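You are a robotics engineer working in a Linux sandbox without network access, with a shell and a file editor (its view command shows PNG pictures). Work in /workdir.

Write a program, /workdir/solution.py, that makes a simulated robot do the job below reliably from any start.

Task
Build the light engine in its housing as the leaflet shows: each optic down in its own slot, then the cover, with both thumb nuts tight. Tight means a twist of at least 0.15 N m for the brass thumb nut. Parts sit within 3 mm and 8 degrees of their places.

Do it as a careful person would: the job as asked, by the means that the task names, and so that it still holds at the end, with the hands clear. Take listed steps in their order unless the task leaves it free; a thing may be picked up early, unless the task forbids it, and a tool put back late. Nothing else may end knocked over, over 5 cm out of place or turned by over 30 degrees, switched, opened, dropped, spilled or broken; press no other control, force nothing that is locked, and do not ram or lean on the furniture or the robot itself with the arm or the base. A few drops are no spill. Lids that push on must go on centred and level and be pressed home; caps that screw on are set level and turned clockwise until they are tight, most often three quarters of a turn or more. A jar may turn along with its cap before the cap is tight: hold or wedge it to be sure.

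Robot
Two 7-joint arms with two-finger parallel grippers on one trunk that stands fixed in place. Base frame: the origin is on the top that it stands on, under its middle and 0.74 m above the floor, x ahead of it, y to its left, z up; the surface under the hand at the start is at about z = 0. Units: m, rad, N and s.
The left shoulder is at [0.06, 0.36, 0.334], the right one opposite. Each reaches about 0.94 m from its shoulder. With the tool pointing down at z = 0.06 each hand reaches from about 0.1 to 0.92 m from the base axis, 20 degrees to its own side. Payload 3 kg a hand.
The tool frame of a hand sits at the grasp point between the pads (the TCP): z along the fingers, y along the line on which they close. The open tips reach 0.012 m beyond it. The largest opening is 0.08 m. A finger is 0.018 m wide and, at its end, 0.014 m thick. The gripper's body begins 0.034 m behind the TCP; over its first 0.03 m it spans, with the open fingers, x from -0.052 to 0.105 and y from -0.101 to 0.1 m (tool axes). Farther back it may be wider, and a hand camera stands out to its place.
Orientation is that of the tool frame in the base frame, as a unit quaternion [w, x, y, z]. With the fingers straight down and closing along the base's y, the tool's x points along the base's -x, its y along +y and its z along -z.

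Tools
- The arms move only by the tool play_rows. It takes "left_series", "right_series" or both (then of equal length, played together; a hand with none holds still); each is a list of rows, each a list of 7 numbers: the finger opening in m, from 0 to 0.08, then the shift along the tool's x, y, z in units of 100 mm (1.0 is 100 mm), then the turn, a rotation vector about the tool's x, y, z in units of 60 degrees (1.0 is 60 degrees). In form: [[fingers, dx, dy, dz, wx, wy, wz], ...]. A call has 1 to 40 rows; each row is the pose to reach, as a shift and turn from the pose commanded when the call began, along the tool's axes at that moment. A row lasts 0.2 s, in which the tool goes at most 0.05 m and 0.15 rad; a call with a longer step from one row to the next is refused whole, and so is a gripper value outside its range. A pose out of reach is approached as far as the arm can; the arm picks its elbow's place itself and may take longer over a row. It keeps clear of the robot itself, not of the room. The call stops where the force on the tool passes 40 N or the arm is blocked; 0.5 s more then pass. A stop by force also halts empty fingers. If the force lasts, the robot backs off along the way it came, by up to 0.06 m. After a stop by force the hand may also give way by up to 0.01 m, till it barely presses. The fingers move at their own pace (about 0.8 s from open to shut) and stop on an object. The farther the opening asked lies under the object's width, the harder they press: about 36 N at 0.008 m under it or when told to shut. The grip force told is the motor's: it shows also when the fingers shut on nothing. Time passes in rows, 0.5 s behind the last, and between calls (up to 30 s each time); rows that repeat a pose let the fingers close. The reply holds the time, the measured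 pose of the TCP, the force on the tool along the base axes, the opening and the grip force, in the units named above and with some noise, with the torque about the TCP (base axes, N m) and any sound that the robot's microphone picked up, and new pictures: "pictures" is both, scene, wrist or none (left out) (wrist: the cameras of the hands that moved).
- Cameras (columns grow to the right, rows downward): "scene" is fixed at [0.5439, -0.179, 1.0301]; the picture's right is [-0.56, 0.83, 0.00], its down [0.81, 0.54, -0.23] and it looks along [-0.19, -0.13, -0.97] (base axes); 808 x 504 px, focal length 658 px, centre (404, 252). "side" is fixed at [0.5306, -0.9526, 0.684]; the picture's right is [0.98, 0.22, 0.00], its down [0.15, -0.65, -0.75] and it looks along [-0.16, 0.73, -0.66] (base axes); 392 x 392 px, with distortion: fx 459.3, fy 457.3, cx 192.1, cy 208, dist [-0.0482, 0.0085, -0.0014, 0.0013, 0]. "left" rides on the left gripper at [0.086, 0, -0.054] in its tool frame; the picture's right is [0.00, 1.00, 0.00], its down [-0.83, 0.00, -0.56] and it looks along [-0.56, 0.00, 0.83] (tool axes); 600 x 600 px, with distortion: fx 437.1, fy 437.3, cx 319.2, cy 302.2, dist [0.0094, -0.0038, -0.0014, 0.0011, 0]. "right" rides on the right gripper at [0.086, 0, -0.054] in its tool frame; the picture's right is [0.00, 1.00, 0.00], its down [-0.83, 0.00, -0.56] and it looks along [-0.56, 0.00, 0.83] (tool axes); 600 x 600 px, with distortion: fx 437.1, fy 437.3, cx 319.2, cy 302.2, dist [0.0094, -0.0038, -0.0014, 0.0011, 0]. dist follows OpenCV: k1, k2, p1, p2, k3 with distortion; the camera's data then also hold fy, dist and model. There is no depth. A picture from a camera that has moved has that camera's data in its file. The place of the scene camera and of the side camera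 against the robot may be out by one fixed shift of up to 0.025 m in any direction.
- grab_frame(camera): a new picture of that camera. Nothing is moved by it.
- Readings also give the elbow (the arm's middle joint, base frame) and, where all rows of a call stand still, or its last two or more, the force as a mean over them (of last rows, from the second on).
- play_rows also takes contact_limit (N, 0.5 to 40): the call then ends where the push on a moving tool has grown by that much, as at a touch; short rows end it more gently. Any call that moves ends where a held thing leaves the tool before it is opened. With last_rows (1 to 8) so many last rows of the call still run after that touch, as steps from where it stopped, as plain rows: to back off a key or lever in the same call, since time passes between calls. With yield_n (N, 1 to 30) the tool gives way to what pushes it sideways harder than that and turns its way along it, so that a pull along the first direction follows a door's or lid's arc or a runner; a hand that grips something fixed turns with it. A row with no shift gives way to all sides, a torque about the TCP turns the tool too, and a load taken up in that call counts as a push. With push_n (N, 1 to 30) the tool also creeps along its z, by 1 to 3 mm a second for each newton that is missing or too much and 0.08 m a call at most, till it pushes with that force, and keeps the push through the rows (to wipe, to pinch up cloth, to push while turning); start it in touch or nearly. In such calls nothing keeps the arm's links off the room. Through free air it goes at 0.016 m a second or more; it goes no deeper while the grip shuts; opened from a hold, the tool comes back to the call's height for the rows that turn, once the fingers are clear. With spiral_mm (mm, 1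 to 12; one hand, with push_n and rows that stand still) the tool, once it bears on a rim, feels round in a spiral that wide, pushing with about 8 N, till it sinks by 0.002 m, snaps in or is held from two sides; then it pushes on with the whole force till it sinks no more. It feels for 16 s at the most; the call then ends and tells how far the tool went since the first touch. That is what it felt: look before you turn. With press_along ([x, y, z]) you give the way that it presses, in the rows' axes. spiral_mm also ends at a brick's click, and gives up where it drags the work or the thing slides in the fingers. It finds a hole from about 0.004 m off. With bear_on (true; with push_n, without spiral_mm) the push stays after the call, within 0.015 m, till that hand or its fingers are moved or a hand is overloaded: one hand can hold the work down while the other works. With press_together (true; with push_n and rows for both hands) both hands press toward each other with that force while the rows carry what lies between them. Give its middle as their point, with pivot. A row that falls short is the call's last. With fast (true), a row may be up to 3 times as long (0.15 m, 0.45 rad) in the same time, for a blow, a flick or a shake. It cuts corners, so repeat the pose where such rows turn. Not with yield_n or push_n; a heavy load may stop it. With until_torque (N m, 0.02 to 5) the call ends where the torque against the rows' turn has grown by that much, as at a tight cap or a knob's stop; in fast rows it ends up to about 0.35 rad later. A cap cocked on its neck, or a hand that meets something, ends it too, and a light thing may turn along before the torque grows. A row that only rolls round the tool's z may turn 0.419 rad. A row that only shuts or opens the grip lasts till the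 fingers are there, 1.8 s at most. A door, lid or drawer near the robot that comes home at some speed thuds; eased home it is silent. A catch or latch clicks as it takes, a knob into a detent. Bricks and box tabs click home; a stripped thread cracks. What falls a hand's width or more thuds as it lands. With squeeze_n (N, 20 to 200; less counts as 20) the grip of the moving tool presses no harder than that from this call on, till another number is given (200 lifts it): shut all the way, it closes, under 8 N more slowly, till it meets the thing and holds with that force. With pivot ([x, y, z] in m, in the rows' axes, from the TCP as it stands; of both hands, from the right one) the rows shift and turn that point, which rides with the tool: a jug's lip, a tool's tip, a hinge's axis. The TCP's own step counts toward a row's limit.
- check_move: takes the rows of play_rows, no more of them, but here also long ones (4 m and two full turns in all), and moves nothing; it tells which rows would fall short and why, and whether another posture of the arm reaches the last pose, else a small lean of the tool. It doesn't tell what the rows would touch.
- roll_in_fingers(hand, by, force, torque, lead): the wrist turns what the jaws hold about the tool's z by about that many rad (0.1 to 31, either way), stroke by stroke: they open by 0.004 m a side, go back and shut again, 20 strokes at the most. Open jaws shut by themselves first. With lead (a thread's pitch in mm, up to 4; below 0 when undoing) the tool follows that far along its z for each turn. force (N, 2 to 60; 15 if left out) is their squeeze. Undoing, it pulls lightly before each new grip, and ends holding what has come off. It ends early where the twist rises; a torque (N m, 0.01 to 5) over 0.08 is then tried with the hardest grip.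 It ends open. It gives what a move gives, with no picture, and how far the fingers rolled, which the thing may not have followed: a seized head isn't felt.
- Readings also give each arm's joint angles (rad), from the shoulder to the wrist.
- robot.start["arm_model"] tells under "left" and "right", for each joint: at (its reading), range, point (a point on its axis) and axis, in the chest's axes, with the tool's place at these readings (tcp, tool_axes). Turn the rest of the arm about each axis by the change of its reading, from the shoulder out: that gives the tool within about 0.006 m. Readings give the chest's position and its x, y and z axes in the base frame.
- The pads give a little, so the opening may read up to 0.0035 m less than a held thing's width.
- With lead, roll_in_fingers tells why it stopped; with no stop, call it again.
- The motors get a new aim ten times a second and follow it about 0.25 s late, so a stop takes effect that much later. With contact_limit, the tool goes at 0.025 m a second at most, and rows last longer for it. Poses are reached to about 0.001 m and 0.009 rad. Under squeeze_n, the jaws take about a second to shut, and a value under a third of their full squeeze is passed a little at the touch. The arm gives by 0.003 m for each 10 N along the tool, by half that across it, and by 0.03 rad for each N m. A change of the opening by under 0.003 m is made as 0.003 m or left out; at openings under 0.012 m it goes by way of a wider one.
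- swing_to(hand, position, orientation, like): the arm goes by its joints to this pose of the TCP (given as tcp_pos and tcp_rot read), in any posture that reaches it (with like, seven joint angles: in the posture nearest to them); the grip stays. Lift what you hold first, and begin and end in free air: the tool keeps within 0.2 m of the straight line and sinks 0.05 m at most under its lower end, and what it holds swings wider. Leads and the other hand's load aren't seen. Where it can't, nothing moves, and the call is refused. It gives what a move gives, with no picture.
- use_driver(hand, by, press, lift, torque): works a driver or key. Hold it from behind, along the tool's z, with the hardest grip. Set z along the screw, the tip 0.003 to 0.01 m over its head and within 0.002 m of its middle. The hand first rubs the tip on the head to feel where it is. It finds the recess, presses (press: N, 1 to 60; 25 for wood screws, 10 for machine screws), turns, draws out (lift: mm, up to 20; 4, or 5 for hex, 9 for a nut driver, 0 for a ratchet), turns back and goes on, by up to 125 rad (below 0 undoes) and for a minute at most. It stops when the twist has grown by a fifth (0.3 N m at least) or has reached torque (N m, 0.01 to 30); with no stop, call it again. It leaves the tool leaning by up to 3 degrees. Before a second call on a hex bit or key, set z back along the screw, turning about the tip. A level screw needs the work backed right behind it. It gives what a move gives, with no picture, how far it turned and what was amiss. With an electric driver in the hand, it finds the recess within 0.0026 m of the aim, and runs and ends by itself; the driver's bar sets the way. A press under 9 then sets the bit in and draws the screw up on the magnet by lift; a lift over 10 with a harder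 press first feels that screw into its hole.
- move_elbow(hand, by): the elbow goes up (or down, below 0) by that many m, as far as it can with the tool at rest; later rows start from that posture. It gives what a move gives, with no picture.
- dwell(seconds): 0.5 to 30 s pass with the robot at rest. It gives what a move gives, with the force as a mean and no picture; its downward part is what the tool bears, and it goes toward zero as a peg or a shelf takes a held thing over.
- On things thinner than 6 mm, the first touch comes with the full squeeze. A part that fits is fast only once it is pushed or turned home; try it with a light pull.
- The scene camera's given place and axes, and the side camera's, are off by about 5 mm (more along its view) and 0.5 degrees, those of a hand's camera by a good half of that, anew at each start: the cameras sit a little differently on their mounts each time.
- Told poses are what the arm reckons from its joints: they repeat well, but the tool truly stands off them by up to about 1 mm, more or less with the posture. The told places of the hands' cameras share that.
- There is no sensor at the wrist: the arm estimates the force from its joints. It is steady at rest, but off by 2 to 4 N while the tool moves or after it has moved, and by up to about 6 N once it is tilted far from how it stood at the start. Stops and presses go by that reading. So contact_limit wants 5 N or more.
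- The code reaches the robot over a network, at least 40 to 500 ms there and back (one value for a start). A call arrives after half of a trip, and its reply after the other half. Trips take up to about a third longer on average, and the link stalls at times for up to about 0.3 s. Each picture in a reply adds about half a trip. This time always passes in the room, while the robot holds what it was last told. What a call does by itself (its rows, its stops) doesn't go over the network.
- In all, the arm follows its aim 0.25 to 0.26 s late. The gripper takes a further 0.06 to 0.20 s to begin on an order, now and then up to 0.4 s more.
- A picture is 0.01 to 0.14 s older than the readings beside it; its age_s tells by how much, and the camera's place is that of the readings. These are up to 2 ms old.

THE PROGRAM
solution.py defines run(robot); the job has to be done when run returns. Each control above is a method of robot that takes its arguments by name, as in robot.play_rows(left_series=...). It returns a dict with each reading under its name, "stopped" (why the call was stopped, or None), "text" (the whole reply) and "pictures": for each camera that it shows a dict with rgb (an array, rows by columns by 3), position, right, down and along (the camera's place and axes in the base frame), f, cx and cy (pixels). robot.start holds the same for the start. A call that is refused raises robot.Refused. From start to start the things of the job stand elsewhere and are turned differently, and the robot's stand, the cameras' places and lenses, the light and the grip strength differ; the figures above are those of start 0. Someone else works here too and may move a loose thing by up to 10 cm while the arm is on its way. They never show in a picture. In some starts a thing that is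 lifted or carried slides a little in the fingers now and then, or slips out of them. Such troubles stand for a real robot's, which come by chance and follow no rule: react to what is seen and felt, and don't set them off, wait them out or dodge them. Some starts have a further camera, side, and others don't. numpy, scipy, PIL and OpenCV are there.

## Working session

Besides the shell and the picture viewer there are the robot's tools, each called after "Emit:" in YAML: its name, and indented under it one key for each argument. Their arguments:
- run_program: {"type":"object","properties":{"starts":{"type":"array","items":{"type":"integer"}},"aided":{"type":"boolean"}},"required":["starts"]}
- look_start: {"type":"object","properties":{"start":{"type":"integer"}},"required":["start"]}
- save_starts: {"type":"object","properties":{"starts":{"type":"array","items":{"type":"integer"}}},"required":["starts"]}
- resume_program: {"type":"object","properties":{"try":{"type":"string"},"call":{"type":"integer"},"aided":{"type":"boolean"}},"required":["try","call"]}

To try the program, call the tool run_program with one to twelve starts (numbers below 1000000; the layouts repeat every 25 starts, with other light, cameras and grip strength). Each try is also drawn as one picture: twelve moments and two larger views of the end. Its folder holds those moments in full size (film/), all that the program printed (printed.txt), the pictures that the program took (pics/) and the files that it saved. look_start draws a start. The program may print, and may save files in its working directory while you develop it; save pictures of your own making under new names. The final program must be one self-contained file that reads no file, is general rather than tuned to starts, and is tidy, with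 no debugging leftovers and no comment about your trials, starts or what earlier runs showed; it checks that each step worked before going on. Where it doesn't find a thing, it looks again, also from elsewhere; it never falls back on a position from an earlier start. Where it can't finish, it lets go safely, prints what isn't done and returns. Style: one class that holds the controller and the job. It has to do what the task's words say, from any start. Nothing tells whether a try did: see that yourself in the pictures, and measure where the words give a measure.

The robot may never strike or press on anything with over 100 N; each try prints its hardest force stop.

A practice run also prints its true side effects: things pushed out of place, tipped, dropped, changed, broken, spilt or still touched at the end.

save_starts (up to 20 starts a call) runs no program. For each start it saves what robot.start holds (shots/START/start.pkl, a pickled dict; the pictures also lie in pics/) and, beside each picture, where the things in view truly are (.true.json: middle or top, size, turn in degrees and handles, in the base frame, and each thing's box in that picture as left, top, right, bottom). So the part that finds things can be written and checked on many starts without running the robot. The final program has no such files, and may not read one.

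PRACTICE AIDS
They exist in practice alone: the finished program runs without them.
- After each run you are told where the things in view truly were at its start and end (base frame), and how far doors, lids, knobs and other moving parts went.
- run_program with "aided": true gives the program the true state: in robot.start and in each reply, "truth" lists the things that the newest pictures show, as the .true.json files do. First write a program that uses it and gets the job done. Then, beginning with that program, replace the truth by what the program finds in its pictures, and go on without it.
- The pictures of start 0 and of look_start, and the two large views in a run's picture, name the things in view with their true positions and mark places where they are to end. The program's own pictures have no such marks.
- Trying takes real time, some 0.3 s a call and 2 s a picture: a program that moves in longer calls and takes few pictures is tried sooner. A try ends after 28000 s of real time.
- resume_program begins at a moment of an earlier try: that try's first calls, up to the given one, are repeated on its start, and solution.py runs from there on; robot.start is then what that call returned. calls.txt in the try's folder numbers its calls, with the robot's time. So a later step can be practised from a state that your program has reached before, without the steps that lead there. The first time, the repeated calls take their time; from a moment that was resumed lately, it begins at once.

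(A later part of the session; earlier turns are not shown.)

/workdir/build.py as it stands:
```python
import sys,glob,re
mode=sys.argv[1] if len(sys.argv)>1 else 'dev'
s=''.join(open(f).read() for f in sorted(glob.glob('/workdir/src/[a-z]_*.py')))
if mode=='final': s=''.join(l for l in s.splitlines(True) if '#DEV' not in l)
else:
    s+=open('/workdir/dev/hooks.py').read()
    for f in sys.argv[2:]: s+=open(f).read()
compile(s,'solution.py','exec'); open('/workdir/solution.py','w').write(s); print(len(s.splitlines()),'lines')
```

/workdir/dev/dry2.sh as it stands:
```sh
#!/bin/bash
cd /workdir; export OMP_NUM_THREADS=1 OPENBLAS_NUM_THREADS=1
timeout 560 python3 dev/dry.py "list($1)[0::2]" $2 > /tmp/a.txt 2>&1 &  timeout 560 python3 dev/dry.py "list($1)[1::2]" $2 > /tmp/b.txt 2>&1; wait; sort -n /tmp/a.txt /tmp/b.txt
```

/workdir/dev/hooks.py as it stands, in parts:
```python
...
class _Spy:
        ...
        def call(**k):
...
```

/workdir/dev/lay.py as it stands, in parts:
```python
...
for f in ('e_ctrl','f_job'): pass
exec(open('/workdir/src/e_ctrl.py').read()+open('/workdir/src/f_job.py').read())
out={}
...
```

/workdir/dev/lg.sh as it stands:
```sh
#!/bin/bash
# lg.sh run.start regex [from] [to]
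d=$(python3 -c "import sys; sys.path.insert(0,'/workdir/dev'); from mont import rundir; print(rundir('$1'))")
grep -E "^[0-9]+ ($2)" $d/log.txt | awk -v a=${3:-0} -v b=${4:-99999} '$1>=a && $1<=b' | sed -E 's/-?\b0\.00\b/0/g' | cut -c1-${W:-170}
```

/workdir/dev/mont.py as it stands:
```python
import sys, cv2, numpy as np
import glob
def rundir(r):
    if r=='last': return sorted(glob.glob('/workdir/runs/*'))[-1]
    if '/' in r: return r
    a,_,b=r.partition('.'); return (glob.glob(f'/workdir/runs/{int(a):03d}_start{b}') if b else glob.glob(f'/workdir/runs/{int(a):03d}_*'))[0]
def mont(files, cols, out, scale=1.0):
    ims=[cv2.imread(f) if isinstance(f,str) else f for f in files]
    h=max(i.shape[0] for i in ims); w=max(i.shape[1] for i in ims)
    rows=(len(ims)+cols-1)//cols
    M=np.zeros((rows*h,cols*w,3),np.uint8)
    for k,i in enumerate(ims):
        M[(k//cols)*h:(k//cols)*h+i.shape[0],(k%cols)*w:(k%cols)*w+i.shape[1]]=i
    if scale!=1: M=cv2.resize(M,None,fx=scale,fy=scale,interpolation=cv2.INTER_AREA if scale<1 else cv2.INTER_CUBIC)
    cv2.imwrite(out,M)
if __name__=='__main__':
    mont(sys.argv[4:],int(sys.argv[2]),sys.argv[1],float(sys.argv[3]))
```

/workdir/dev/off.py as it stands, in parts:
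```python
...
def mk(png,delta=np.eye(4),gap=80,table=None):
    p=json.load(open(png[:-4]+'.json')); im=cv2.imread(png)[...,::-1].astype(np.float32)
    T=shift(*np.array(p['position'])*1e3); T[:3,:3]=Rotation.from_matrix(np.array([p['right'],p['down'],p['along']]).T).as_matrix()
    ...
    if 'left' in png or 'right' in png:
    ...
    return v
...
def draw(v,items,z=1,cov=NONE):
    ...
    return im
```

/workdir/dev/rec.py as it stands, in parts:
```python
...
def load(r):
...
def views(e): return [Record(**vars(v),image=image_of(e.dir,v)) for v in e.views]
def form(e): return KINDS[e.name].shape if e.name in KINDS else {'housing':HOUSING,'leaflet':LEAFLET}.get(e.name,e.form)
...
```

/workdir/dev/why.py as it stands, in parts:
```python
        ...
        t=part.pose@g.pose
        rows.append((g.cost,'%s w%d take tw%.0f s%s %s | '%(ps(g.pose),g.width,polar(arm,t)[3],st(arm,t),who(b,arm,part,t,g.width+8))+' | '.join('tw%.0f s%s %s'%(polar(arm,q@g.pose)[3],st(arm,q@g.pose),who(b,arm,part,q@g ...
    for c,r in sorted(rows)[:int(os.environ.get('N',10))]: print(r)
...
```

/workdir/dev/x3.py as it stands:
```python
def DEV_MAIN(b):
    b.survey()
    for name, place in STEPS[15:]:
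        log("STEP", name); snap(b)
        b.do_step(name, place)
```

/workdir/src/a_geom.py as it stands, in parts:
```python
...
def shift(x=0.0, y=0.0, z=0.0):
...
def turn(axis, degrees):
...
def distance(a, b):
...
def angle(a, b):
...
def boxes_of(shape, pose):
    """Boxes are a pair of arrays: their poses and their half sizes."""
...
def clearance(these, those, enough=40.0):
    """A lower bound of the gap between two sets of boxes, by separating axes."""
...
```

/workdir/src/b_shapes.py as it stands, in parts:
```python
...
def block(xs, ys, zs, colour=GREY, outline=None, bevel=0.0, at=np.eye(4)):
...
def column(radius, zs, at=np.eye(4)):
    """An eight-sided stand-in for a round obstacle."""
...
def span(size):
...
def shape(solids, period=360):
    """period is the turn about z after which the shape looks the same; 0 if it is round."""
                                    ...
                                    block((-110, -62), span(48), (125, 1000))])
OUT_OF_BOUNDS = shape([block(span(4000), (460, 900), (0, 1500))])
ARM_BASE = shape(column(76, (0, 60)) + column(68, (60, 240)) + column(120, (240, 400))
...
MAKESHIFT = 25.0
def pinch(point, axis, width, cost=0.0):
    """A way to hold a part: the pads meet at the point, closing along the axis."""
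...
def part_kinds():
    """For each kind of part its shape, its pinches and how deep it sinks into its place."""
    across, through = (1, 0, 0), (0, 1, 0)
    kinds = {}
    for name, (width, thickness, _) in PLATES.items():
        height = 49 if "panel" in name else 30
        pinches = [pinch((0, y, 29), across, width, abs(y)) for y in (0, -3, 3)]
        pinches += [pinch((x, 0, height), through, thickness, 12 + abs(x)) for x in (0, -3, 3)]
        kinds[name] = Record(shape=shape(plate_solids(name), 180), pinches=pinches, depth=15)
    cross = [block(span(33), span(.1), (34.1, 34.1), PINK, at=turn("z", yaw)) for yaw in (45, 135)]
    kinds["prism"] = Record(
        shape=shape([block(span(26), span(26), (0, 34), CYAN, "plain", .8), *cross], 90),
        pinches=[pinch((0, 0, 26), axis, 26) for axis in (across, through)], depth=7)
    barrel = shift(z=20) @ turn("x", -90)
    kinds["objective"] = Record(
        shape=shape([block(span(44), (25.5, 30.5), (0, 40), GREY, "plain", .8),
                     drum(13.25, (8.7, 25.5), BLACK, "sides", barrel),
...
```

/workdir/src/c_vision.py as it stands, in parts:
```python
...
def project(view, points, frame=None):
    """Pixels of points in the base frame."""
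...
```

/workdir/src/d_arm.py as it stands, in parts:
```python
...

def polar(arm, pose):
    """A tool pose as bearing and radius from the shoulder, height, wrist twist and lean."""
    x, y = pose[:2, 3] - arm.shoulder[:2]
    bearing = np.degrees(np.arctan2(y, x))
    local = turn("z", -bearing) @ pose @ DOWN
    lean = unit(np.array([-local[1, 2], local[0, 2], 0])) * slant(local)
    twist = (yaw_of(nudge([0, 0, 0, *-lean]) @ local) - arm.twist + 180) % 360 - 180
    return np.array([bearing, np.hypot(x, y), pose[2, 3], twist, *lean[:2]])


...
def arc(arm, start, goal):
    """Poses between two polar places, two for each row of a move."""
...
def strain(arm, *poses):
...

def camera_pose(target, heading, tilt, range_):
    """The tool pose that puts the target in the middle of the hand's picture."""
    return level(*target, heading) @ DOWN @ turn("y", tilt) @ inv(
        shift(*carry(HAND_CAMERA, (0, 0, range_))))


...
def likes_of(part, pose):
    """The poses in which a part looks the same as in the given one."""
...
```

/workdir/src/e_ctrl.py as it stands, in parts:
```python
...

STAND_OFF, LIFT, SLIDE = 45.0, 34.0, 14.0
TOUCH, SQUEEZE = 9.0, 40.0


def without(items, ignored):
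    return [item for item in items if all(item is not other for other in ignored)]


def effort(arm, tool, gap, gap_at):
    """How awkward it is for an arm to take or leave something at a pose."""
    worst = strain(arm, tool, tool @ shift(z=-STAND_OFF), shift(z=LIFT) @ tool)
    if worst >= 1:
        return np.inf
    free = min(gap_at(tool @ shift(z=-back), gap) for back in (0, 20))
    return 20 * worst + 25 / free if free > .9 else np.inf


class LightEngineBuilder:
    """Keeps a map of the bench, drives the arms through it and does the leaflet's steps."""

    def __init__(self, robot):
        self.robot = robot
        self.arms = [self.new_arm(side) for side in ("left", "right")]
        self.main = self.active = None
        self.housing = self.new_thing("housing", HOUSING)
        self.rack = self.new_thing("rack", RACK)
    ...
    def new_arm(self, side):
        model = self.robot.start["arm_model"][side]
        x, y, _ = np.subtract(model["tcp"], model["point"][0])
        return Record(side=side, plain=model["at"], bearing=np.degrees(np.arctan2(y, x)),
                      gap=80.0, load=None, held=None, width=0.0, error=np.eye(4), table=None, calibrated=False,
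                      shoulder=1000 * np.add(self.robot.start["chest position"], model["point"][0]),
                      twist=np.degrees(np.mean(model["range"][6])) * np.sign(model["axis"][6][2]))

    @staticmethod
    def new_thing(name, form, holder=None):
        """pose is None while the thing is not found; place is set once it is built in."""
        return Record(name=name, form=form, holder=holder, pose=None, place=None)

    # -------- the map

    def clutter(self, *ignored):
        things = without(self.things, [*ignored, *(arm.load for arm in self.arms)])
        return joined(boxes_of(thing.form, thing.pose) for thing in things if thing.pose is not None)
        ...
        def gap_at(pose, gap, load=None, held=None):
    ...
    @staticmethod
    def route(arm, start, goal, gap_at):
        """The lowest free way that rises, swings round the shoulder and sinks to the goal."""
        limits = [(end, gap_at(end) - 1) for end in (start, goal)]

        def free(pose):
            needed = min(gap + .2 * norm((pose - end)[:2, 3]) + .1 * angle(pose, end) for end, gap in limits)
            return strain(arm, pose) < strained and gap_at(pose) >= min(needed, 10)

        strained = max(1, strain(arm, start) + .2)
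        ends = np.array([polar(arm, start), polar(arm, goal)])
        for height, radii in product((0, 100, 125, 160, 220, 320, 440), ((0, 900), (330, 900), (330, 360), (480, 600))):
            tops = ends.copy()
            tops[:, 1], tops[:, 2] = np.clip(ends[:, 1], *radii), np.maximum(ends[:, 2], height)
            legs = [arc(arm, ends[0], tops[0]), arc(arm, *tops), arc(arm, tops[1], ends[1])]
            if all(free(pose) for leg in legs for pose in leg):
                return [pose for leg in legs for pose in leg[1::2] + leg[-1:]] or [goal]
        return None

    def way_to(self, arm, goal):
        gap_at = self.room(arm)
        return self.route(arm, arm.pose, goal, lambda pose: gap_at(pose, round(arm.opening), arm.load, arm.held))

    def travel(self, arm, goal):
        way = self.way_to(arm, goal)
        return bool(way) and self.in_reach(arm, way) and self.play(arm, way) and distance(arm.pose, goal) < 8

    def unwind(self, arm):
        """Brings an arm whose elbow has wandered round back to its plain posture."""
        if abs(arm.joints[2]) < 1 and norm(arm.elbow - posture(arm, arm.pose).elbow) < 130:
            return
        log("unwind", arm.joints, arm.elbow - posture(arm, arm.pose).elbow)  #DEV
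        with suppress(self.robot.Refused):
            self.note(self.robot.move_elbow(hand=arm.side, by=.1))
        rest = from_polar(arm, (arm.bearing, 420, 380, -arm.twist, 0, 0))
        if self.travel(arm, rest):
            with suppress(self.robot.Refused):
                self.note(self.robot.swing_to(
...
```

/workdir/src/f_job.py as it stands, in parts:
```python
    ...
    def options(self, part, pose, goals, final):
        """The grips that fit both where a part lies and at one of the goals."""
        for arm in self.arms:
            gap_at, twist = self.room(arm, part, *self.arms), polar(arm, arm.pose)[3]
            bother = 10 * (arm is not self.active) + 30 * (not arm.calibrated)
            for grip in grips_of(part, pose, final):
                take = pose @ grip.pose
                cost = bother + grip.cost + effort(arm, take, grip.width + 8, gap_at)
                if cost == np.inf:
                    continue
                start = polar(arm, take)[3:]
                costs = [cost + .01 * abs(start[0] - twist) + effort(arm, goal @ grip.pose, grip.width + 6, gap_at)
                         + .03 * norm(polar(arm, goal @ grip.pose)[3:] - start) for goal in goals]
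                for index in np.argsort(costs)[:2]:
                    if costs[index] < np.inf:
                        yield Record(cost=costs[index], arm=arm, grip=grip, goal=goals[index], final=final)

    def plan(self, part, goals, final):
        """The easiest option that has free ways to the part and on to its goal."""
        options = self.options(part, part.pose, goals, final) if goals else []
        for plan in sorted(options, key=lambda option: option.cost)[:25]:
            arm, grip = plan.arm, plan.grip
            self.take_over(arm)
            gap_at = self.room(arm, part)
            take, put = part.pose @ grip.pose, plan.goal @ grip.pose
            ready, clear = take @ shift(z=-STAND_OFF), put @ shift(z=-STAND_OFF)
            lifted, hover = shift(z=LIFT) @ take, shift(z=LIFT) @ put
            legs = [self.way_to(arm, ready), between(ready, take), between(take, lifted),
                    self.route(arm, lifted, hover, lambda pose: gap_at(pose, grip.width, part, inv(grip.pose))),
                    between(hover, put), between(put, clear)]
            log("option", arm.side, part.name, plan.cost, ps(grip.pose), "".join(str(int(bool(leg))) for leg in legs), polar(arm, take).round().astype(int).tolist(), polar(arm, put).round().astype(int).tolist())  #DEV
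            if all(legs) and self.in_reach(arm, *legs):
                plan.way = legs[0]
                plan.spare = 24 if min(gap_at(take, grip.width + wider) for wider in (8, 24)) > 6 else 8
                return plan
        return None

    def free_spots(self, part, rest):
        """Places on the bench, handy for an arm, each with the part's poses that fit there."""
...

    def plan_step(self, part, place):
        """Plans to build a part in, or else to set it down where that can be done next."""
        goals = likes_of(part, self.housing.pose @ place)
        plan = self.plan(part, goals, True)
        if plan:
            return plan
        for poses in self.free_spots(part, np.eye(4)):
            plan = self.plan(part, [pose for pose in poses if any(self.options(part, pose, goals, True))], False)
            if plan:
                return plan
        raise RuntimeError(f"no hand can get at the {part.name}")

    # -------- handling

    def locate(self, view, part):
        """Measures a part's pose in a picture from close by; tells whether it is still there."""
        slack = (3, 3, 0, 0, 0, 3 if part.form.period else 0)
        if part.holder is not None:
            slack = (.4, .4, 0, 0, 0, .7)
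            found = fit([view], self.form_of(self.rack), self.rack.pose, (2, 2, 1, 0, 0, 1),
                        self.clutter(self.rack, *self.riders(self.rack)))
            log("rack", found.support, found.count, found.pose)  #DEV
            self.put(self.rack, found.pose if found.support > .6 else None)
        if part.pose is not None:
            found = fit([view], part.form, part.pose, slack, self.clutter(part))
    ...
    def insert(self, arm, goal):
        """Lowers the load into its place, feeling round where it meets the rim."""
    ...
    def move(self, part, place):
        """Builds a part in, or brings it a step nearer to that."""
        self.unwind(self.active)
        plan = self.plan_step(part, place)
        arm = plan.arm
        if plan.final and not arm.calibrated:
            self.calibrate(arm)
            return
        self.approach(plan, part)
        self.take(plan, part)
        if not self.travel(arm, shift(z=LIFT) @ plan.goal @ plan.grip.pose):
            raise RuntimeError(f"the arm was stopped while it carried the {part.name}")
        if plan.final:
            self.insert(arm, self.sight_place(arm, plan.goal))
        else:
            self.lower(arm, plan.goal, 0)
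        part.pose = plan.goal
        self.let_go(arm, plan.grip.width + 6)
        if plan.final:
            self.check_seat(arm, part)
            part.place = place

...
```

View /workdir/view/m1.png

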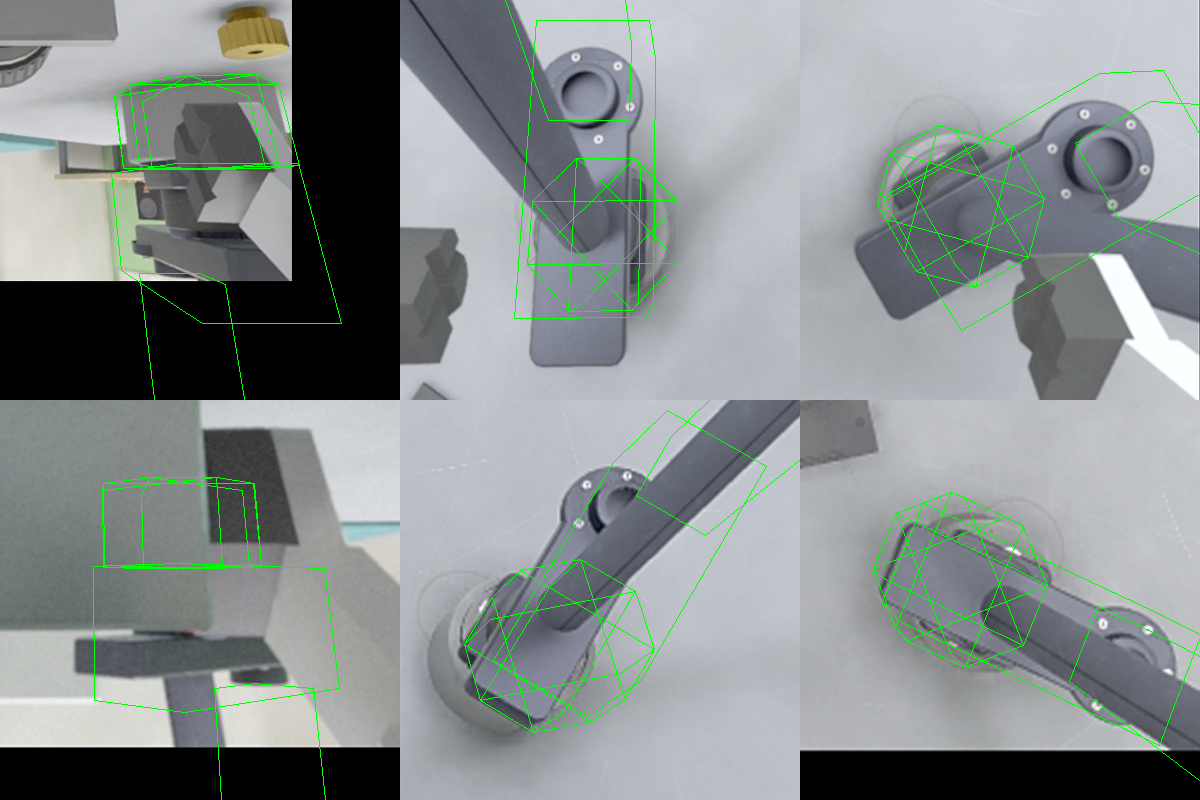

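```bash
cd /workdir && cat > dev/t13.py <<'E'
import sys; sys.path.insert(0,'/workdir/dev')
from off import *
S={1:(1464.2,'runs/014_start7/pics/137_left'),2:(1197.1,'runs/013_start6/pics/045_right'),3:(1089.3,'runs/013_start6/pics/037_right'),4:(862.8,'runs/009_start7/pics/072_right')}
V={k:mk('/workdir/'+f+'.png') for k,(s,f) in S.items()}
def P(k,p): return (project(V[k],np.array(p,float))-project(V[k],np.array([-20,0,70.])))*200/(S[k][0]*.13)+200
for n,o in dict(c1={2:(225,365),3:(95,324)},c2={2:(130,365),3:(53,240)},ring={2:(191,95),3:(298,156)},pole={2:(186,232),3:(183,228),4:(189,275)}).items():
    r=least_squares(lambda p:np.concatenate([P(k,p)-q for k,q in o.items()]),(0,0,100)); print(n,r.x,r.fun.round())
print([(z,P(4,(70,0,z)).round().tolist()) for z in (85,95,105,115)],[(x,P(4,(x,0,150)).round().tolist()) for x in (0,-10,-20)])
ims=[]
for f in ['start0/pics/000_side','shots/1/pics/000_scene','shots/8/pics/000_scene','shots/14/pics/000_scene','runs/013_start6/pics/045_right','runs/013_start6/pics/037_right']:
    v=mk('/workdir/'+f+'.png'); im=v.image[...,::-1].astype(np.uint8).copy()
    for z in range(100,1000,100):
        for x,c in ((0,(0,255,0)),(-50,(0,0,255))):
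            if z<v.frame[2,3]-50: cv2.circle(im,tuple(project(v,np.array([x,0,z*1.])).round().astype(int).tolist()),3,c,-1)
    ims.append(im[:504])
mont(ims,3,'/workdir/view/m1.png',.55)
E
python3 dev/t13.py
```

```text
c1 [ 74.46  22.65 100.78] [ 1.  4.  3. -3.]
c2 [ 73.42 -31.98  97.  ] [ 0.  1.  1. -1.]
ring [-81.42  -3.33  98.25] [ 1.  4.  3. -3.]
pole [  2.05  -3.15 110.96] [-3.  2.  4. -1. -3. -1.]
[(85, [107.0, 230.0]), (95, [107.0, 249.0]), (105, [107.0, 269.0]), (115, [107.0, 290.0])] [(0, [188.0, 348.0]), (-10, [198.0, 346.0]), (-20, [208.0, 344.0])]
```

View /workdir/view/m1.png

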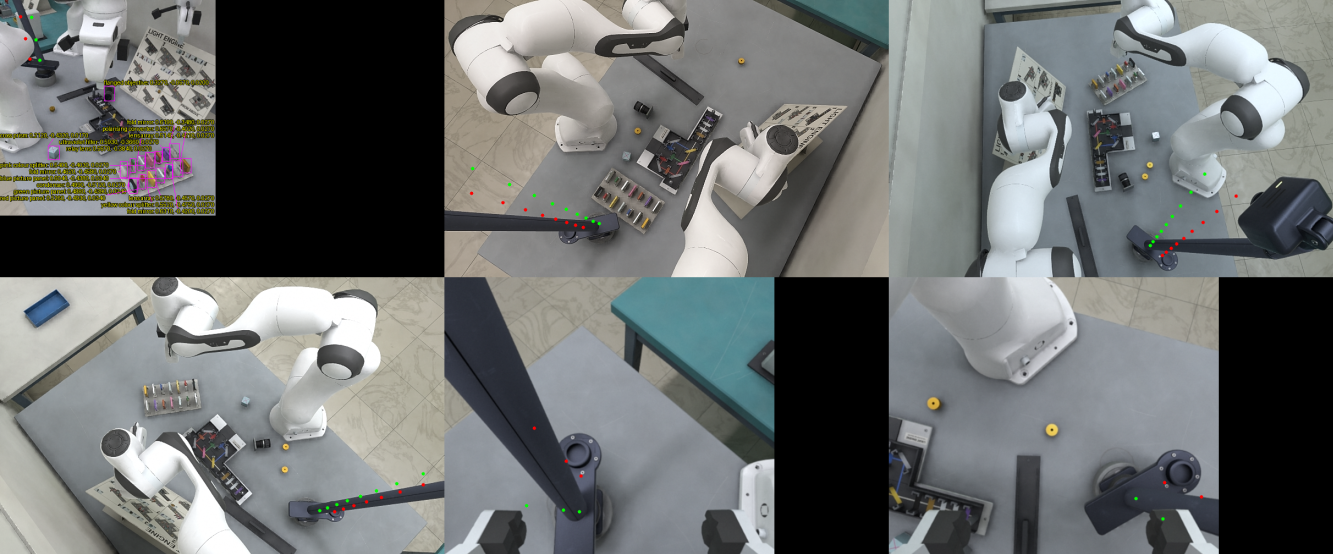

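```bash
cd /workdir && python3 - <<'E'
p='src/b_shapes.py'; s=open(p).read()
old=s[s.index("MAST = "):s.index("OUT_OF_BOUNDS =")]
s=s.replace(old,'''MAST = shape(column(50, (0, 50)) + column(46, (50, 88))
             + [block((-112, 76), span(58), (88, 110)),
                block(span(36), span(36), (0, 900), at=shift(z=105) @ turn("y", -13))])
''')
open(p,'w').write(s)
p='src/e_ctrl.py'; s=open(p).read()
s=s.replace('''        for height, radii in product((0, 100, 125, 160, 220, 320, 440), ((0, 900), (330, 900), (330, 360), (480, 600))):
''','''        bands = (0, 900), (330, 900), (330, 360), (420, 470), (520, 600)
        for height, radii in product((0, 100, 125, 160, 220, 320, 440), bands):
''')
open(p,'w').write(s)
p='src/f_job.py'; s=open(p).read()
old=s[s.index("    def plan_step("):s.index("    # -------- handling")]
s=s.replace(old,'''    def plan_step(self, part, place):
        """Plans to build a part in, or else a move on the bench that leads up to that."""
        goals = likes_of(part, self.housing.pose @ place)

        def plans():
            yield self.plan(part, goals, True)
            loose = [other for other in without(self.parts, [part])
                     if other.place is None and other.holder is None and other.pose is not None]
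            if not any(self.options(part, goals[0], goals, True)):
                yield from clearing(loose, goals[0])
            for poses in self.free_spots(part, np.eye(4)):
                yield self.plan(part, [pose for pose in poses if any(self.options(part, pose, goals, True))], False)
            yield from clearing(loose, part.pose)

        def clearing(loose, spot):
            for other in sorted(loose, key=lambda other: distance(other.pose, spot)):
                if clearance(boxes_of(other.form, other.pose), boxes_of(part.form, spot), 100) < 100:
                    yield from (self.plan(other, poses, False) for poses in self.free_spots(other, np.eye(4)))

        for plan in filter(None, plans()):
            return plan
        raise RuntimeError(f"no hand can get at the {part.name}")

''').replace("arm=arm, grip=grip, goal=goals[index]","arm=arm, part=part, grip=grip, goal=goals[index]").replace("        arm = plan.arm\n        if plan.final and","        arm, part = plan.arm, plan.part\n        if plan.final and")
open(p,'w').write(s)
E
dev/dry2.sh "range(25)" | grep -E "FAIL|>"
```

```text
0 14s prism>:26 objec>:18 nut>:28
1 37s prism*:36 red p*:52 green*:19 blue *:54 mirro*:61 mirro*:26 mirro*:42 relay>*:23 relay*:16 pink *:27 FAIL:yellow splitter lens *:22 FAIL:lens array ultra*:27 conde*:35 conve*:18 objec*:29 nut*:38
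5 51s prism*:25 red p:60 blue :49 objec*:28 cover>*:39 cover>*:36 cover>:52 nut*:28
8 11s prism*:27 objec>*:25 objec*:11 cover*:16 nut*:12 nut*:27
9 13s prism*:22 objec>*:9 objec*:22 cover*:8 nut*:44
10 12s objec>:12
11 11s red p:51 blue :51 objec>*:77 objec*:23 nut*:22
12 12s prism*:28 objec>:27 objec*:39 cover*:29 nut*:11 nut*:29
13 82s blue :51 FAIL:objective objec>:36 objec>:39 objec>:40 objec>:39 FAIL:cover cover>*:82 nut>*:46
14 14s prism*:43 red p:45 blue :52 objec>*:13 objec*:5 cover*:7 nut>*:37 nut*:10 nut*:11
16 12s objec*:5 cover*:7 nut*:11 nut>*:20 nut*:26
17 15s objec*:42 cover*:24 nut*:10 nut>*:66 nut*:27
18 22s objec>:55 objec*:50 cover*:10 nut*:11 nut>*:43 nut*:28
19 10s objec>:19 cover*:22
20 13s prism*:23 objec>:23 objec*:16 cover*:35 nut>:14 nut*:37
21 20s blue :52 FAIL:objective objec>:64 objec>*:36 objec>*:35 objec>*:35 nut*:18
22 11s objec*:6 cover*:14 nut*:11 nut>*:14 nut*:27
24 14s prism*:22 objec>:54
```

```bash
cd /workdir && python3 dev/w2.py 1,9 1,11 5,16 13,16 ; python3 dev/w3.py 5,16,0 | cut -c1-330;  python3 dev/w3.py 21,15,2 | cut -c1-330
```

```text
== 1 yellow splitter [array([-89. , 289.6]), array([ 89.3, 430.5])]
no hand can get at the yellow splitter
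[239 -62 8 | 0 0 -3]
left s1.5,-13.0/10/body,t0 s1.8,-8.9/10/body,t0 s1.7,-11.0/10/body,t0 s0.0,-24.3/9/body,t15 s0.0,-27.2/9/body,t15
right s0.0,0.6/6/lens a,t30 s0.0,0.6/2/lens a,t30 s0.0,-0.3/6/lens a,t30 s0.0,-0.3/2/lens a,t30 s0.0,-0.3/10/body,t15
== 1 lens array [array([-85.1, 314.1]), array([ 86.2, 408. ])]
no hand can get at the lens array
[240 -30 8 | 0 0 -3] r75:111011 r76:111011 r78:111011 r78:111011 r79:111011 r79:111011 r84:111011 r86:111011 r87:111011 r88:111011 r89:111011 r89:111011 r61:111011 r62:111011
no hand can get at the lens array
[240 -30 8 | 0 0 -3] r65:111011 r66:111011 r68:111011 r68:111011 r69:111011 r69:111011 r74:111011 r76:111011 r77:111011 r78:111011 r79:111011 r79:111011 r61:111011 r62:111011
left s0.9,-4.7/9/ultrav,t60 s0.8,-4.7/9/ultrav,t60 s0.9,-5.4/8/ultrav,t60 s0.0,-9.5/9/body,t60 s0.0,-10.2/10/conver,t60
right s0.0,10.4/0/rack,t30 s0.0,7.3/8/ultrav,t45 s0.0,7.8/0/rack,t30 s0.0,5.2/8/ultrav,t45 s0.0,9.2/11/body,t30
== 5 cover [array([-57.3, 271.2]), array([ 73.4, 513.1])]
[-270 -150 0 | 0 0 75] r9:111011 r9:111011 r14:111011 r15:111011 r15:111011 r15:111011 r15:111011 r16:111011 r18:111011 r18:111011 r18:111011 r18:111011 r19:111011 r20:111011
[-210 -60 0 | 0 0 135] l52:111011 l52:111011 l53:111011 l53:111011 l53:111011 l53:111011 l54:111011 l54:111011 l60:011011 l63:011011 l80:111011 l48:111011 l50:111011 l50:111011
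== 13 cover [array([-80.5, 396.1]), array([ 78.7, 335.8])]
[-270 -60 0 | 0 0 135] l81:111111
[-270 -60 0 | 0 0 135] r33:111011 r33:111011 l40:111011 r42:111011 l44:111011 l46:111011 l46:111011 l47:111011 l49:111011 l49:111011 l50:111011 l50:111011 r50:111011 r50:111011
[array([-30., 330., 560.,  45.,  -0.,   0.]), array([-17.8, 330. , 560. , -45. ,  -0. ,   0. ])]
[[ 73.4 513.1  52.  110.3  -0.    0. ]
 [ 44.2 338.3 102.5  45.5  -0.    0. ]] 15 7.5
100 15/0.0/40 11/0.0/40 8/0.0/40 11/0.0/40 13/0.0/40 -27/0.0/40 -38/0.0/40 -25/0.0/40 -8/0.0/40 5/0.0/40 5/0.0/40 5/0.0/40 5/0.0/40 5/0.0/40 6/0.0/40
160 15/0.0/40 6/0.0/40 6/0.0/40 15/0.0/40 15/0.0/40 5/0.0/40 -14/0.0/40 -6/0.0/40 8/0.0/40 15/0.0/40 15/0.0/40 15/0.0/40 15/0.0/40 15/0.0/40 15/0.0/40 15/0.0/40 15/0.0/40
320 15/0.0/40 6/0.0/40 6/0.0/40 15/0.0/40 15/0.0/40 15/0.0/40 15/0.0/40 15/0.0/40 15/0.0/40 15/0.0/40 15/0.0/40 15/0.0/40 15/0.0/40 15/0.0/40 15/0.0/40 15/0.0/40 15/0.0/40 15/0.0/40 15/0.0/40 15/0.0/40 15/0.0/40 15/0.0/40 15/0.0/40 15/0.0/40
[array([ -92. ,  504.5,   66. , -103. ,   -0. ,    0. ]), array([-60., 330., 560., -45.,  -0.,   0.])]
[[-92.  504.5  56.   77.   -8.   12.7]
 [-70.4 730.1  68.  -19.6  13.6   6.4]] 15 5.200000499988942
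100 15/0.0/38 15/0.0/25 15/0.0/21 15/0.0/18 12/0.0/15 9/0.0/12 9/0.0/12 4/0.0/7 -1/0.0/2 -2/0.0/1 0/0.0/3 13/0.0/16 15/0.0/20 15/0.0/23 13/0.0/28 9/0.2/40
160 15/0.0/38 15/0.0/20 7/0.0/10 2/0.0/5 -10/0.0/-7 -20/0.0/-17 -29/0.0/-26 -36/0.0/-33 -40/0.0/-37 -49/0.0/-46 -50/0.0/-47 -50/0.0/-47 -49/0.0/-46 -39/0.0/-36 -25/0.0/-22 -9/0.0/-6 8/0.0/11 15/0.2/19 15/0.2/19 9/0.2/40
320 15/0.0/38 7/0.0/10 7/0.0/10 7/0.0/10 7/0.0/10 10/0.0/13 -1/0.0/2 -16/0.0/-13 -31/0.0/-28 -44/0.0/-41 -56/0.0/-53 -64/0.0/-61 -55/0.0/-52 -44/0.0/-41 -41/0.0/-38 -40/0.0/-37 -31/0.0/-28 -17/0.0/-14 -1/0.3/2 15/0.6/19 15/0.7/22 15/0.5/19 15/0.3/19 15/0.2/19 15/0.2/19 9/0.2/40
```

```bash
cd /workdir && python3 - <<'E'
p='src/e_ctrl.py'; s=open(p).read()
old=s[s.index("    @staticmethod\n    def route("):s.index("    def way_to(")]
s=s.replace(old,"").replace("self.route(","route(")
eff=s[s.index("def effort("):s.index("class LightEngineBuilder:")]
s=s.replace(eff,"").replace("STAND_OFF, LIFT, SLIDE = 45.0, 34.0, 14.0\n","")
open(p,'w').write(s)
p='src/d_arm.py'; s=open(p).read()
s=s.replace("arms\n\n\ndef polar","arms\n\nSTAND_OFF, LIFT, SLIDE = 45.0, 34.0, 14.0\n\n\ndef polar")
s=s.replace("def camera_pose(",eff+'''def route(arm, start, goal, gap_at):
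    """A free way that rises, swings round the shoulder and sinks to the goal.

    Low ways that rise and sink straight are tried first, then ever wider detours.
    """
    limits = [(end, gap_at(end) - 1) for end in (start, goal)]
    strained = max(1, strain(arm, start) + .2)

    def free(pose, margin):
        needed = min(gap + .2 * norm((pose - end)[:2, 3]) + .1 * angle(pose, end) for end, gap in limits)
        return strain(arm, pose) < strained and gap_at(pose) >= min(needed, margin)

    def passable(here, there, margin):
        poses = arc(arm, here, there)[::-1]
        return all(free(pose, margin) for first in (0, 2, 1, 3) for pose in poses[first::4])

    ends = np.array([polar(arm, start), polar(arm, goal)])
    dice, reached = np.random.default_rng(0), ([], [])
    for scatter, height in product(np.arange(0, 1.2, .1) ** .5, (0, 100, 125, 160, 220, 320, 440)):
        margin = 10 - 5 * scatter
        tops = ends + scatter * (dice.standard_normal((2, 6)) * (9, 70, 0, 0, 0, 0)
                                 + dice.uniform(0, .5, (2, 6)) * (ends[::-1] - ends))
        tops[:, 2] = np.maximum(ends[:, 2], height)
        for side, top in enumerate(tops):
            if not passable(ends[side], top, margin):
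                continue
            reached[side].append(top)
            for other in sorted(reached[1 - side][::-1], key=lambda place: abs(place[2] - top[2]))[:3]:
                if passable(top, other, margin):
                    stops = [ends[0], *((other, top) if side else (top, other)), ends[1]]
                    legs = [arc(arm, *pair) for pair in zip(stops, stops[1:])]
                    return [pose for leg in legs for pose in leg[1::2] + leg[-1:]] or [goal]
    return None


def camera_pose(''')
open(p,'w').write(s)
p='src/f_job.py'; s=open(p).read()
s=s.replace("self.route(","route(").replace("grip.width + 8","grip.width + 6").replace("for wider in (8, 24)) > 6 else 8","for wider in (6, 24)) > 6 else 6").replace("key=lambda option: option.cost)[:25]","key=lambda option: option.cost)[:16]")
open(p,'w').write(s)
E
dev/dry2.sh "range(25)" | grep -E "FAIL|>"
```

```text
0 11s prism>:26 objec>:18 nut>:28
1 16s prism*:36 red p*:52 green*:19 blue *:54 mirro*:23 mirro*:24 mirro*:36 relay>*:21 relay*:16 pink *:24 FAIL:yellow splitter lens *:22 lens >*:36 lens *:15 conde*:45 conve*:18 objec*:29 nut*:38
8 9s prism*:27 objec>*:25 objec*:11 cover*:16 nut*:12 nut*:27
10 9s objec>:12
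11 9s red p:51 blue :50 objec>*:77 objec*:23 nut*:22
12 8s prism*:28 objec>:27 objec*:39 cover*:29 nut*:11 nut*:29
13 10s blue :51 objec*:64 cover>*:43 cover*:10 nut*:17 nut>*:18 nut*:10
14 9s prism*:43 red p:45 blue :52 objec*:52 cover*:7 nut>*:34 nut*:10 nut*:11
16 9s objec*:5 cover*:7 nut*:11 nut>*:20 nut*:26
17 10s objec*:42 cover*:24 nut*:10 nut>*:66 nut*:27
18 10s objec>:55 objec*:10 cover*:8 nut*:11 nut>*:43 nut*:28
19 8s objec>:19 cover*:22
20 10s prism*:23 objec>:23 objec*:16 cover*:35 nut>:14 nut*:37
21 9s blue :51 objec>:64 objec*:11 cover*:9 nut*:17
22 9s objec*:6 cover*:14 nut*:11 nut>*:14 nut*:27
```

```bash
cd /workdir && sed -i 's/g.width+8/g.width+6/' dev/why.py dev/w2.py; python3 dev/w2.py 1,9
```

```text
== 1 yellow splitter [array([-89. , 289.6]), array([ 89.3, 430.5])]
no hand can get at the yellow splitter
[239 -62 8 | 0 0 -3]
left s1.5,-13.0/10/body,t0 s1.8,-8.9/10/body,t0 s1.7,-11.0/10/body,t0 s0.0,-24.3/9/body,t15 s0.0,-27.2/9/body,t15
right s0.0,0.6/6/lens a,t30 s0.0,0.6/2/lens a,t30 s0.0,-0.3/6/lens a,t30 s0.0,-0.3/2/lens a,t30 s0.0,-0.3/10/body,t15
```

```bash
cd /workdir && python3 - <<'E'
p='src/b_shapes.py'; s=open(p).read()
s=s.replace('''        kinds[name] = Record(shape=shape(plate''','''        pinches += [pinch((x, 0, height + 4), through, thickness, MAKESHIFT) for x in (0, -8, 8)]
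        kinds[name] = Record(shape=shape(plate''')
open(p,'w').write(s)
E
python3 dev/w2.py 1,9; python3 build.py dev dev/x3.py
```

```text
== 1 yellow splitter [array([-89. , 289.6]), array([ 89.3, 430.5])]
[150 180 0 | 0 0 -76] r85:111111
[-53 68 12 | 0 0 -45] l24:111111
1384 lines
```

Emit:
run_program:
  starts: [2,7]

```text
start 2: the program ran to its end; ended at 192 s after 126 calls; force stops 0; side effects: none; picture: runs/015_start2/film.png
truly, at the start (base frame, m): ultraviolet filter middle [0.504, -0.415, 0.027], turned -68.0 degrees; lens array middle [0.415, -0.451, 0.027], turned -68.0 degrees; lens array middle [0.469, -0.5, 0.027], turned -68.0 degrees; polarising converter middle [0.558, -0.465, 0.027], turned -68.0 degrees; condenser middle [0.38, -0.536, 0.027], turned -68.0 degrees; yellow colour splitter middle [0.439, -0.512, 0.027], turned -68.0 degrees; pink colour splitter middle [0.444, -0.439, 0.027], turned -68.0 degrees; fold mirror middle [0.355, -0.474, 0.027], turned -68.0 degrees; fold mirror middle [0.528, -0.477, 0.027], turned -68.0 degrees; fold mirror middle [0.534, -0.404, 0.027], turned -68.0 degrees; relay lens middle [0.474, -0.427, 0.027], turned -68.0 degrees; blue picture panel middle [0.499, -0.489, 0.034], turned -68.0 degrees; green picture panel middle [0.385, -0.463, 0.034], turned -68.0 degrees; red picture panel middle [0.409, -0.524, 0.034], turned -68.0 degrees; cross prism middle [0.512, -0.19, 0.017], turned -15.0 degrees; flanged objective middle [0.538, -0.257, 0.02], turned 114.0 degrees
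truly, at the end (base frame, m): ultraviolet filter middle [0.504, -0.415, 0.027], turned -68.0 degrees; lens array middle [0.415, -0.451, 0.027], turned -68.0 degrees; lens array middle [0.469, -0.5, 0.027], turned -68.0 degrees; polarising converter middle [0.558, -0.465, 0.027], turned -68.0 degrees; condenser middle [0.38, -0.536, 0.027], turned -68.0 degrees; yellow colour splitter middle [0.439, -0.512, 0.027], turned -68.0 degrees; pink colour splitter middle [0.444, -0.439, 0.027], turned -68.0 degrees; fold mirror middle [0.355, -0.474, 0.027], turned -68.0 degrees; fold mirror middle [0.528, -0.477, 0.027], turned -68.0 degrees; fold mirror middle [0.534, -0.404, 0.027], turned -68.0 degrees; relay lens middle [0.474, -0.427, 0.027], turned -68.0 degrees; blue picture panel middle [0.499, -0.489, 0.034], turned -68.0 degrees; green picture panel middle [0.385, -0.463, 0.034], turned -68.0 degrees; red picture panel middle [0.409, -0.524, 0.034], turned -68.0 degrees; cross prism middle [0.512, -0.19, 0.017], turned -15.0 degrees; flanged objective middle [0.331, -0.322, 0.032], turned -45.0 degrees
RuntimeError: the fingers did not close on the cover

start 7: the program ran to its end; ended at 188 s after 124 calls; force stops 0; side effects: optics nut0 is still touched; picture: runs/015_start7/film.png
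truly, at the start (base frame, m): ultraviolet filter middle [0.567, -0.426, 0.027], turned -66.0 degrees; lens array middle [0.48, -0.466, 0.027], turned -66.0 degrees; lens array middle [0.536, -0.513, 0.027], turned -66.0 degrees; polarising converter middle [0.623, -0.473, 0.027], turned -66.0 degrees; condenser middle [0.449, -0.553, 0.027], turned -66.0 degrees; yellow colour splitter middle [0.507, -0.526, 0.027], turned -66.0 degrees; pink colour splitter middle [0.509, -0.453, 0.027], turned -66.0 degrees; fold mirror middle [0.421, -0.493, 0.027], turned -66.0 degrees; fold mirror middle [0.594, -0.486, 0.027], turned -66.0 degrees; fold mirror middle [0.596, -0.413, 0.027], turned -66.0 degrees; relay lens middle [0.538, -0.44, 0.027], turned -66.0 degrees; blue picture panel middle [0.565, -0.5, 0.034], turned -66.0 degrees; green picture panel middle [0.45, -0.479, 0.034], turned -66.0 degrees; red picture panel middle [0.478, -0.539, 0.034], turned -66.0 degrees; cross prism middle [0.317, -0.425, 0.017], turned 119.0 degrees; flanged objective middle [0.275, -0.362, 0.02], turned 3.0 degrees
truly, at the end (base frame, m): ultraviolet filter middle [0.567, -0.426, 0.027], turned -66.0 degrees; lens array middle [0.48, -0.466, 0.027], turned -66.0 degrees; lens array middle [0.536, -0.513, 0.027], turned -66.0 degrees; polarising converter middle [0.623, -0.473, 0.027], turned -66.0 degrees; condenser middle [0.449, -0.553, 0.027], turned -66.0 degrees; yellow colour splitter middle [0.507, -0.526, 0.027], turned -66.0 degrees; pink colour splitter middle [0.509, -0.453, 0.027], turned -66.0 degrees; fold mirror middle [0.421, -0.493, 0.027], turned -66.0 degrees; fold mirror middle [0.594, -0.486, 0.027], turned -66.0 degrees; fold mirror middle [0.596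, -0.413, 0.027], turned -66.0 degrees; relay lens middle [0.538, -0.44, 0.027], turned -66.0 degrees; blue picture panel middle [0.565, -0.5, 0.034], turned -66.0 degrees; green picture panel middle [0.45, -0.479, 0.034], turned -66.0 degrees; red picture panel middle [0.478, -0.539, 0.034], turned -66.0 degrees; cross prism middle [0.317, -0.425, 0.017], turned 119.0 degrees; flanged objective middle [0.331, -0.323, 0.032], turned -45.0 degrees
KeyError: 'nut'
```

```bash
cd /workdir && P="STEP|option|locate|gripped|housing|lowered|DONE|SETB|STOP|short|unw"; W=150 dev/lg.sh 15.2 "$P" 56 100; echo; W=150 dev/lg.sh 15.7 "$P|cal" 54
```

```text
56 STEP objective
56 unwind [-0.417, -0.864, 0.653, 2.532, 0.164, 1.881, -0.593] [-41.38 176.85 -45.50]
60 unwound [-0.784, -0.442, 0.272, 2.382, 0.119, 1.189, -0.098] [-0.03 0.43 0.10 | 0.22 -0.05 0.13]
60 option right objective 49.68 [0 -15.00 22.00 | 180.00 -15.00 -90.00] 111111 [12, 504, 22, 144, 2, -15] [6, 261, 33, -6, -9, 12]
64 locate objective 0.67 242 [538.31 -257.70 0 | 0 0 113.55] [0.05 0.13 0 | 0 0 1.72]
68 gripped 33.30 [1.90 1.60 0.90] [0.09 0.33 -0.29 | 0.08 -0.30 0.17]
72 housing 1.00 76 [-0.13 -0.04 0.16 | 0 0 -0.02]
73 STOP touch
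73 lowered 10.25 [3.20 0.08 -9.76 | 0.32 -0.10 0.22] [-0.30 1.60 0]
75 STOP touch
75 lowered 0.55 [0.53 0.01 -0.42 | -0.04 -0.13 0.17] [-0.10 -0.10 -0.30]
78 DONE objective 0.84 224 [-0.03 -1.21 1.47 | -1.37 -0.17 -0.37]
78 STEP cover
78 option right cover 26.61 [26.00 0 18.00 | 180.00 -15.00 180.00] 111111 [64, 412, 18, -77, 8, 13] [24, 362, 68, -114, 14, 5]
81 locate cover 0.76 465 [215.45 -3.07 0 | 0 0 31.88] [-1.22 0.36 0 | 0 0 0.03]
84 STOP touch
84 gripped 32.30 [0.10 -0.50 0.70] [0.13 -0.24 -2.97 | -0.11 0.03 0.01]
86 SETBACK the fingers did not close on the cover
86 option right cover 26.24 [26.00 0 18.00 | -180.00 -15.00 -180.00] 111111 [64, 411, 18, -78, 8, 13] [24, 362, 68, -114, 14, 5]
89 locate cover 0.79 465 [215.60 -3.23 0 | 0 0 31.87] [0.05 -0.21 0 | 0 0 -0.02]
92 STOP touch
92 gripped 31.70 [0.60 0.50 -0.20] [0.62 0.38 -2.84 | -0.22 0 -0.02]
94 SETBACK the fingers did not close on the cover
94 option right cover 26.25 [26.00 0 18.00 | -180.00 -15.00 -180.00] 111111 [64, 411, 18, -77, 8, 13] [24, 362, 68, -114, 14, 5]
97 locate cover 0.76 465 [215.46 -3.16 0 | 0 0 31.98] [-0.08 0.13 0 | 0 0 0.12]
100 STOP touch
100 gripped 32.30 [-0.10 0.20 0] [0.47 -0.30 -2.77 | 0.05 0.06 -0.46]

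56 STEP objective
59 option left objective 54.01 [0 -15.00 22.00 | 180.00 15.00 90.00] 111111 [-74, 767, 22, 31, -4, -15] [-69, 740, 33, -21, -14, -6]
63 cal 0.99 484 [0.01 -0.30 1.20 -0.03 -0.17 -0.08 0.16 0.54 0.08 -0.02 -0.01 -0.21] 0.24
66 cal 0.98 741 [0.04 0.78 1.55 0 -0.19 -0.26 -0.68 0.40 0.06 -0.05 -0.01 -0.03] 0.23
67 short (row 12: the arm would meet the other arm; short by 0.004 m and 0.105 rad; no clear posture reaches the last pose from h
70 cal 0.99 596 [-0.15 1.02 1.53 0.01 -0.18 -0.27 -0.92 0.51 0.11 -0.06 0 -0.01] 0.23
73 cal 0.99 605 [0.03 0.95 1.08 0.04 -0.16 -0.40 -0.45 0.45 0.30 -0.03 0.02 0.10] 0.26
76 cal 0.99 497 [-0.11 1.08 1.04 0.07 -0.11 -0.44 -0.37 0.40 0.33 -0.05 0 0.16] 0.27
79 cal 0.98 636 [0.13 1.09 0.88 0.06 -0.15 -0.40 -0.31 0.30 0.35 -0.13 0.05 0.12] 0.34
82 cal 0.99 601 [0.11 1.09 0.89 0.06 -0.14 -0.43 -0.28 0.30 0.36 -0.13 0.05 0.15] 0.33
82 option left objective 14.89 [0 -15.00 22.00 | 180.00 15.00 90.00] 111111 [-74, 767, 22, 31, -4, -15] [-69, 740, 34, -20, -14, -6]
85 locate objective 0.93 240 [275.20 -361.82 0 | 0 0 3.08] [0.51 -0.34 0 | 0 0 0.34]
89 gripped 33.50 [-0.40 -2.40 0.70] [-0.64 0.36 0.38 | 0.04 -0.04 0.30]
93 housing 0.96 216 [-0.32 -0.20 -0.22 | 0 0 0]
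94 lowered -0.15 [0.05 0.53 0.14 | -0.10 0.01 0.09] [1.00 -1.80 3.70]
97 DONE objective 1.00 210 [-0.09 -0.54 -0.14 | 0.20 0.02 -0.11]
97 STEP cover
97 option left cover 19.46 [-26.00 0 18.00 | 180.00 0 0] 111111 [-74, 415, 18, -21, 0, 0] [-60, 660, 69, 60, 0, 0]
100 locate cover 0.84 566 [195.41 -22.26 0 | 0 0 40.30] [0.22 -0.28 0 | 0 0 0.24]
104 gripped 9.70 [1.30 0.20 4.50] [-0.45 -0.36 -1.10 | 0.07 0.15 0.06]
108 housing 0.99 156 [0.04 0.08 0.02 | 0 0 0.09]
109 lowered 0.45 [-0.56 0.45 -0.46 | 0.07 -0.08 0.13] [-0.10 -0.30 3.40]
112 DONE cover 0.76 397 [-0.52 0.83 -0.10 | -1.07 0.04 -0.06]
112 STEP nut
112 option left nut 14.94 [0 0 15.00 | 180.00 0 180.00] 111111 [-72, 563, 15, 129, 0, 0] [-65, 493, 70, 125, 0, 0]
115 locate nut 0.86 146 [230.60 -177.45 0 | 0 0 11.25] [0.08 -0.53 0 | 0 0 0]
119 gripped 22.40 [-0.40 -0.30 0.30] [0.40 -0.48 -0.30 | 0.08 0.35 -0.23]
123 housing 1.00 31 [-0.30 0.06 -0.22 | 0 0 0]
124 STOP touch
124 lowered 4.85 [-0.22 -0.12 -4.85 | 0.17 0.03 0.06] [-0.10 0.40 1.70]
```

```bash
cd /workdir && cat > dev/full.py <<'E'
import sys; sys.path.insert(0,'/workdir/dev')
from rec import *
# full.py cols scale run:call[:n] ...   (n = no overlay)
ims=[]
for a in sys.argv[3:]:
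    r,c,*n=a.split(':'); e=[e for e in load(r) if e.op=='fit' and e.call==int(c)][-1]; v=views(e)[-1]; v.image=270*(v.image/255)**.65
    im=draw(v,[] if n else [(form(e),e.out)])[::-1,::-1].copy(); cv2.putText(im,a,(3,14),0,.5,(0,255,255),1); ims.append(im)
mont(ims,int(sys.argv[1]),'/workdir/view/m1.png',float(sys.argv[2]))
E
python3 dev/full.py 3 .9 15.2:81 15.7:108:n 15.7:112
```

```text
(no output)
```

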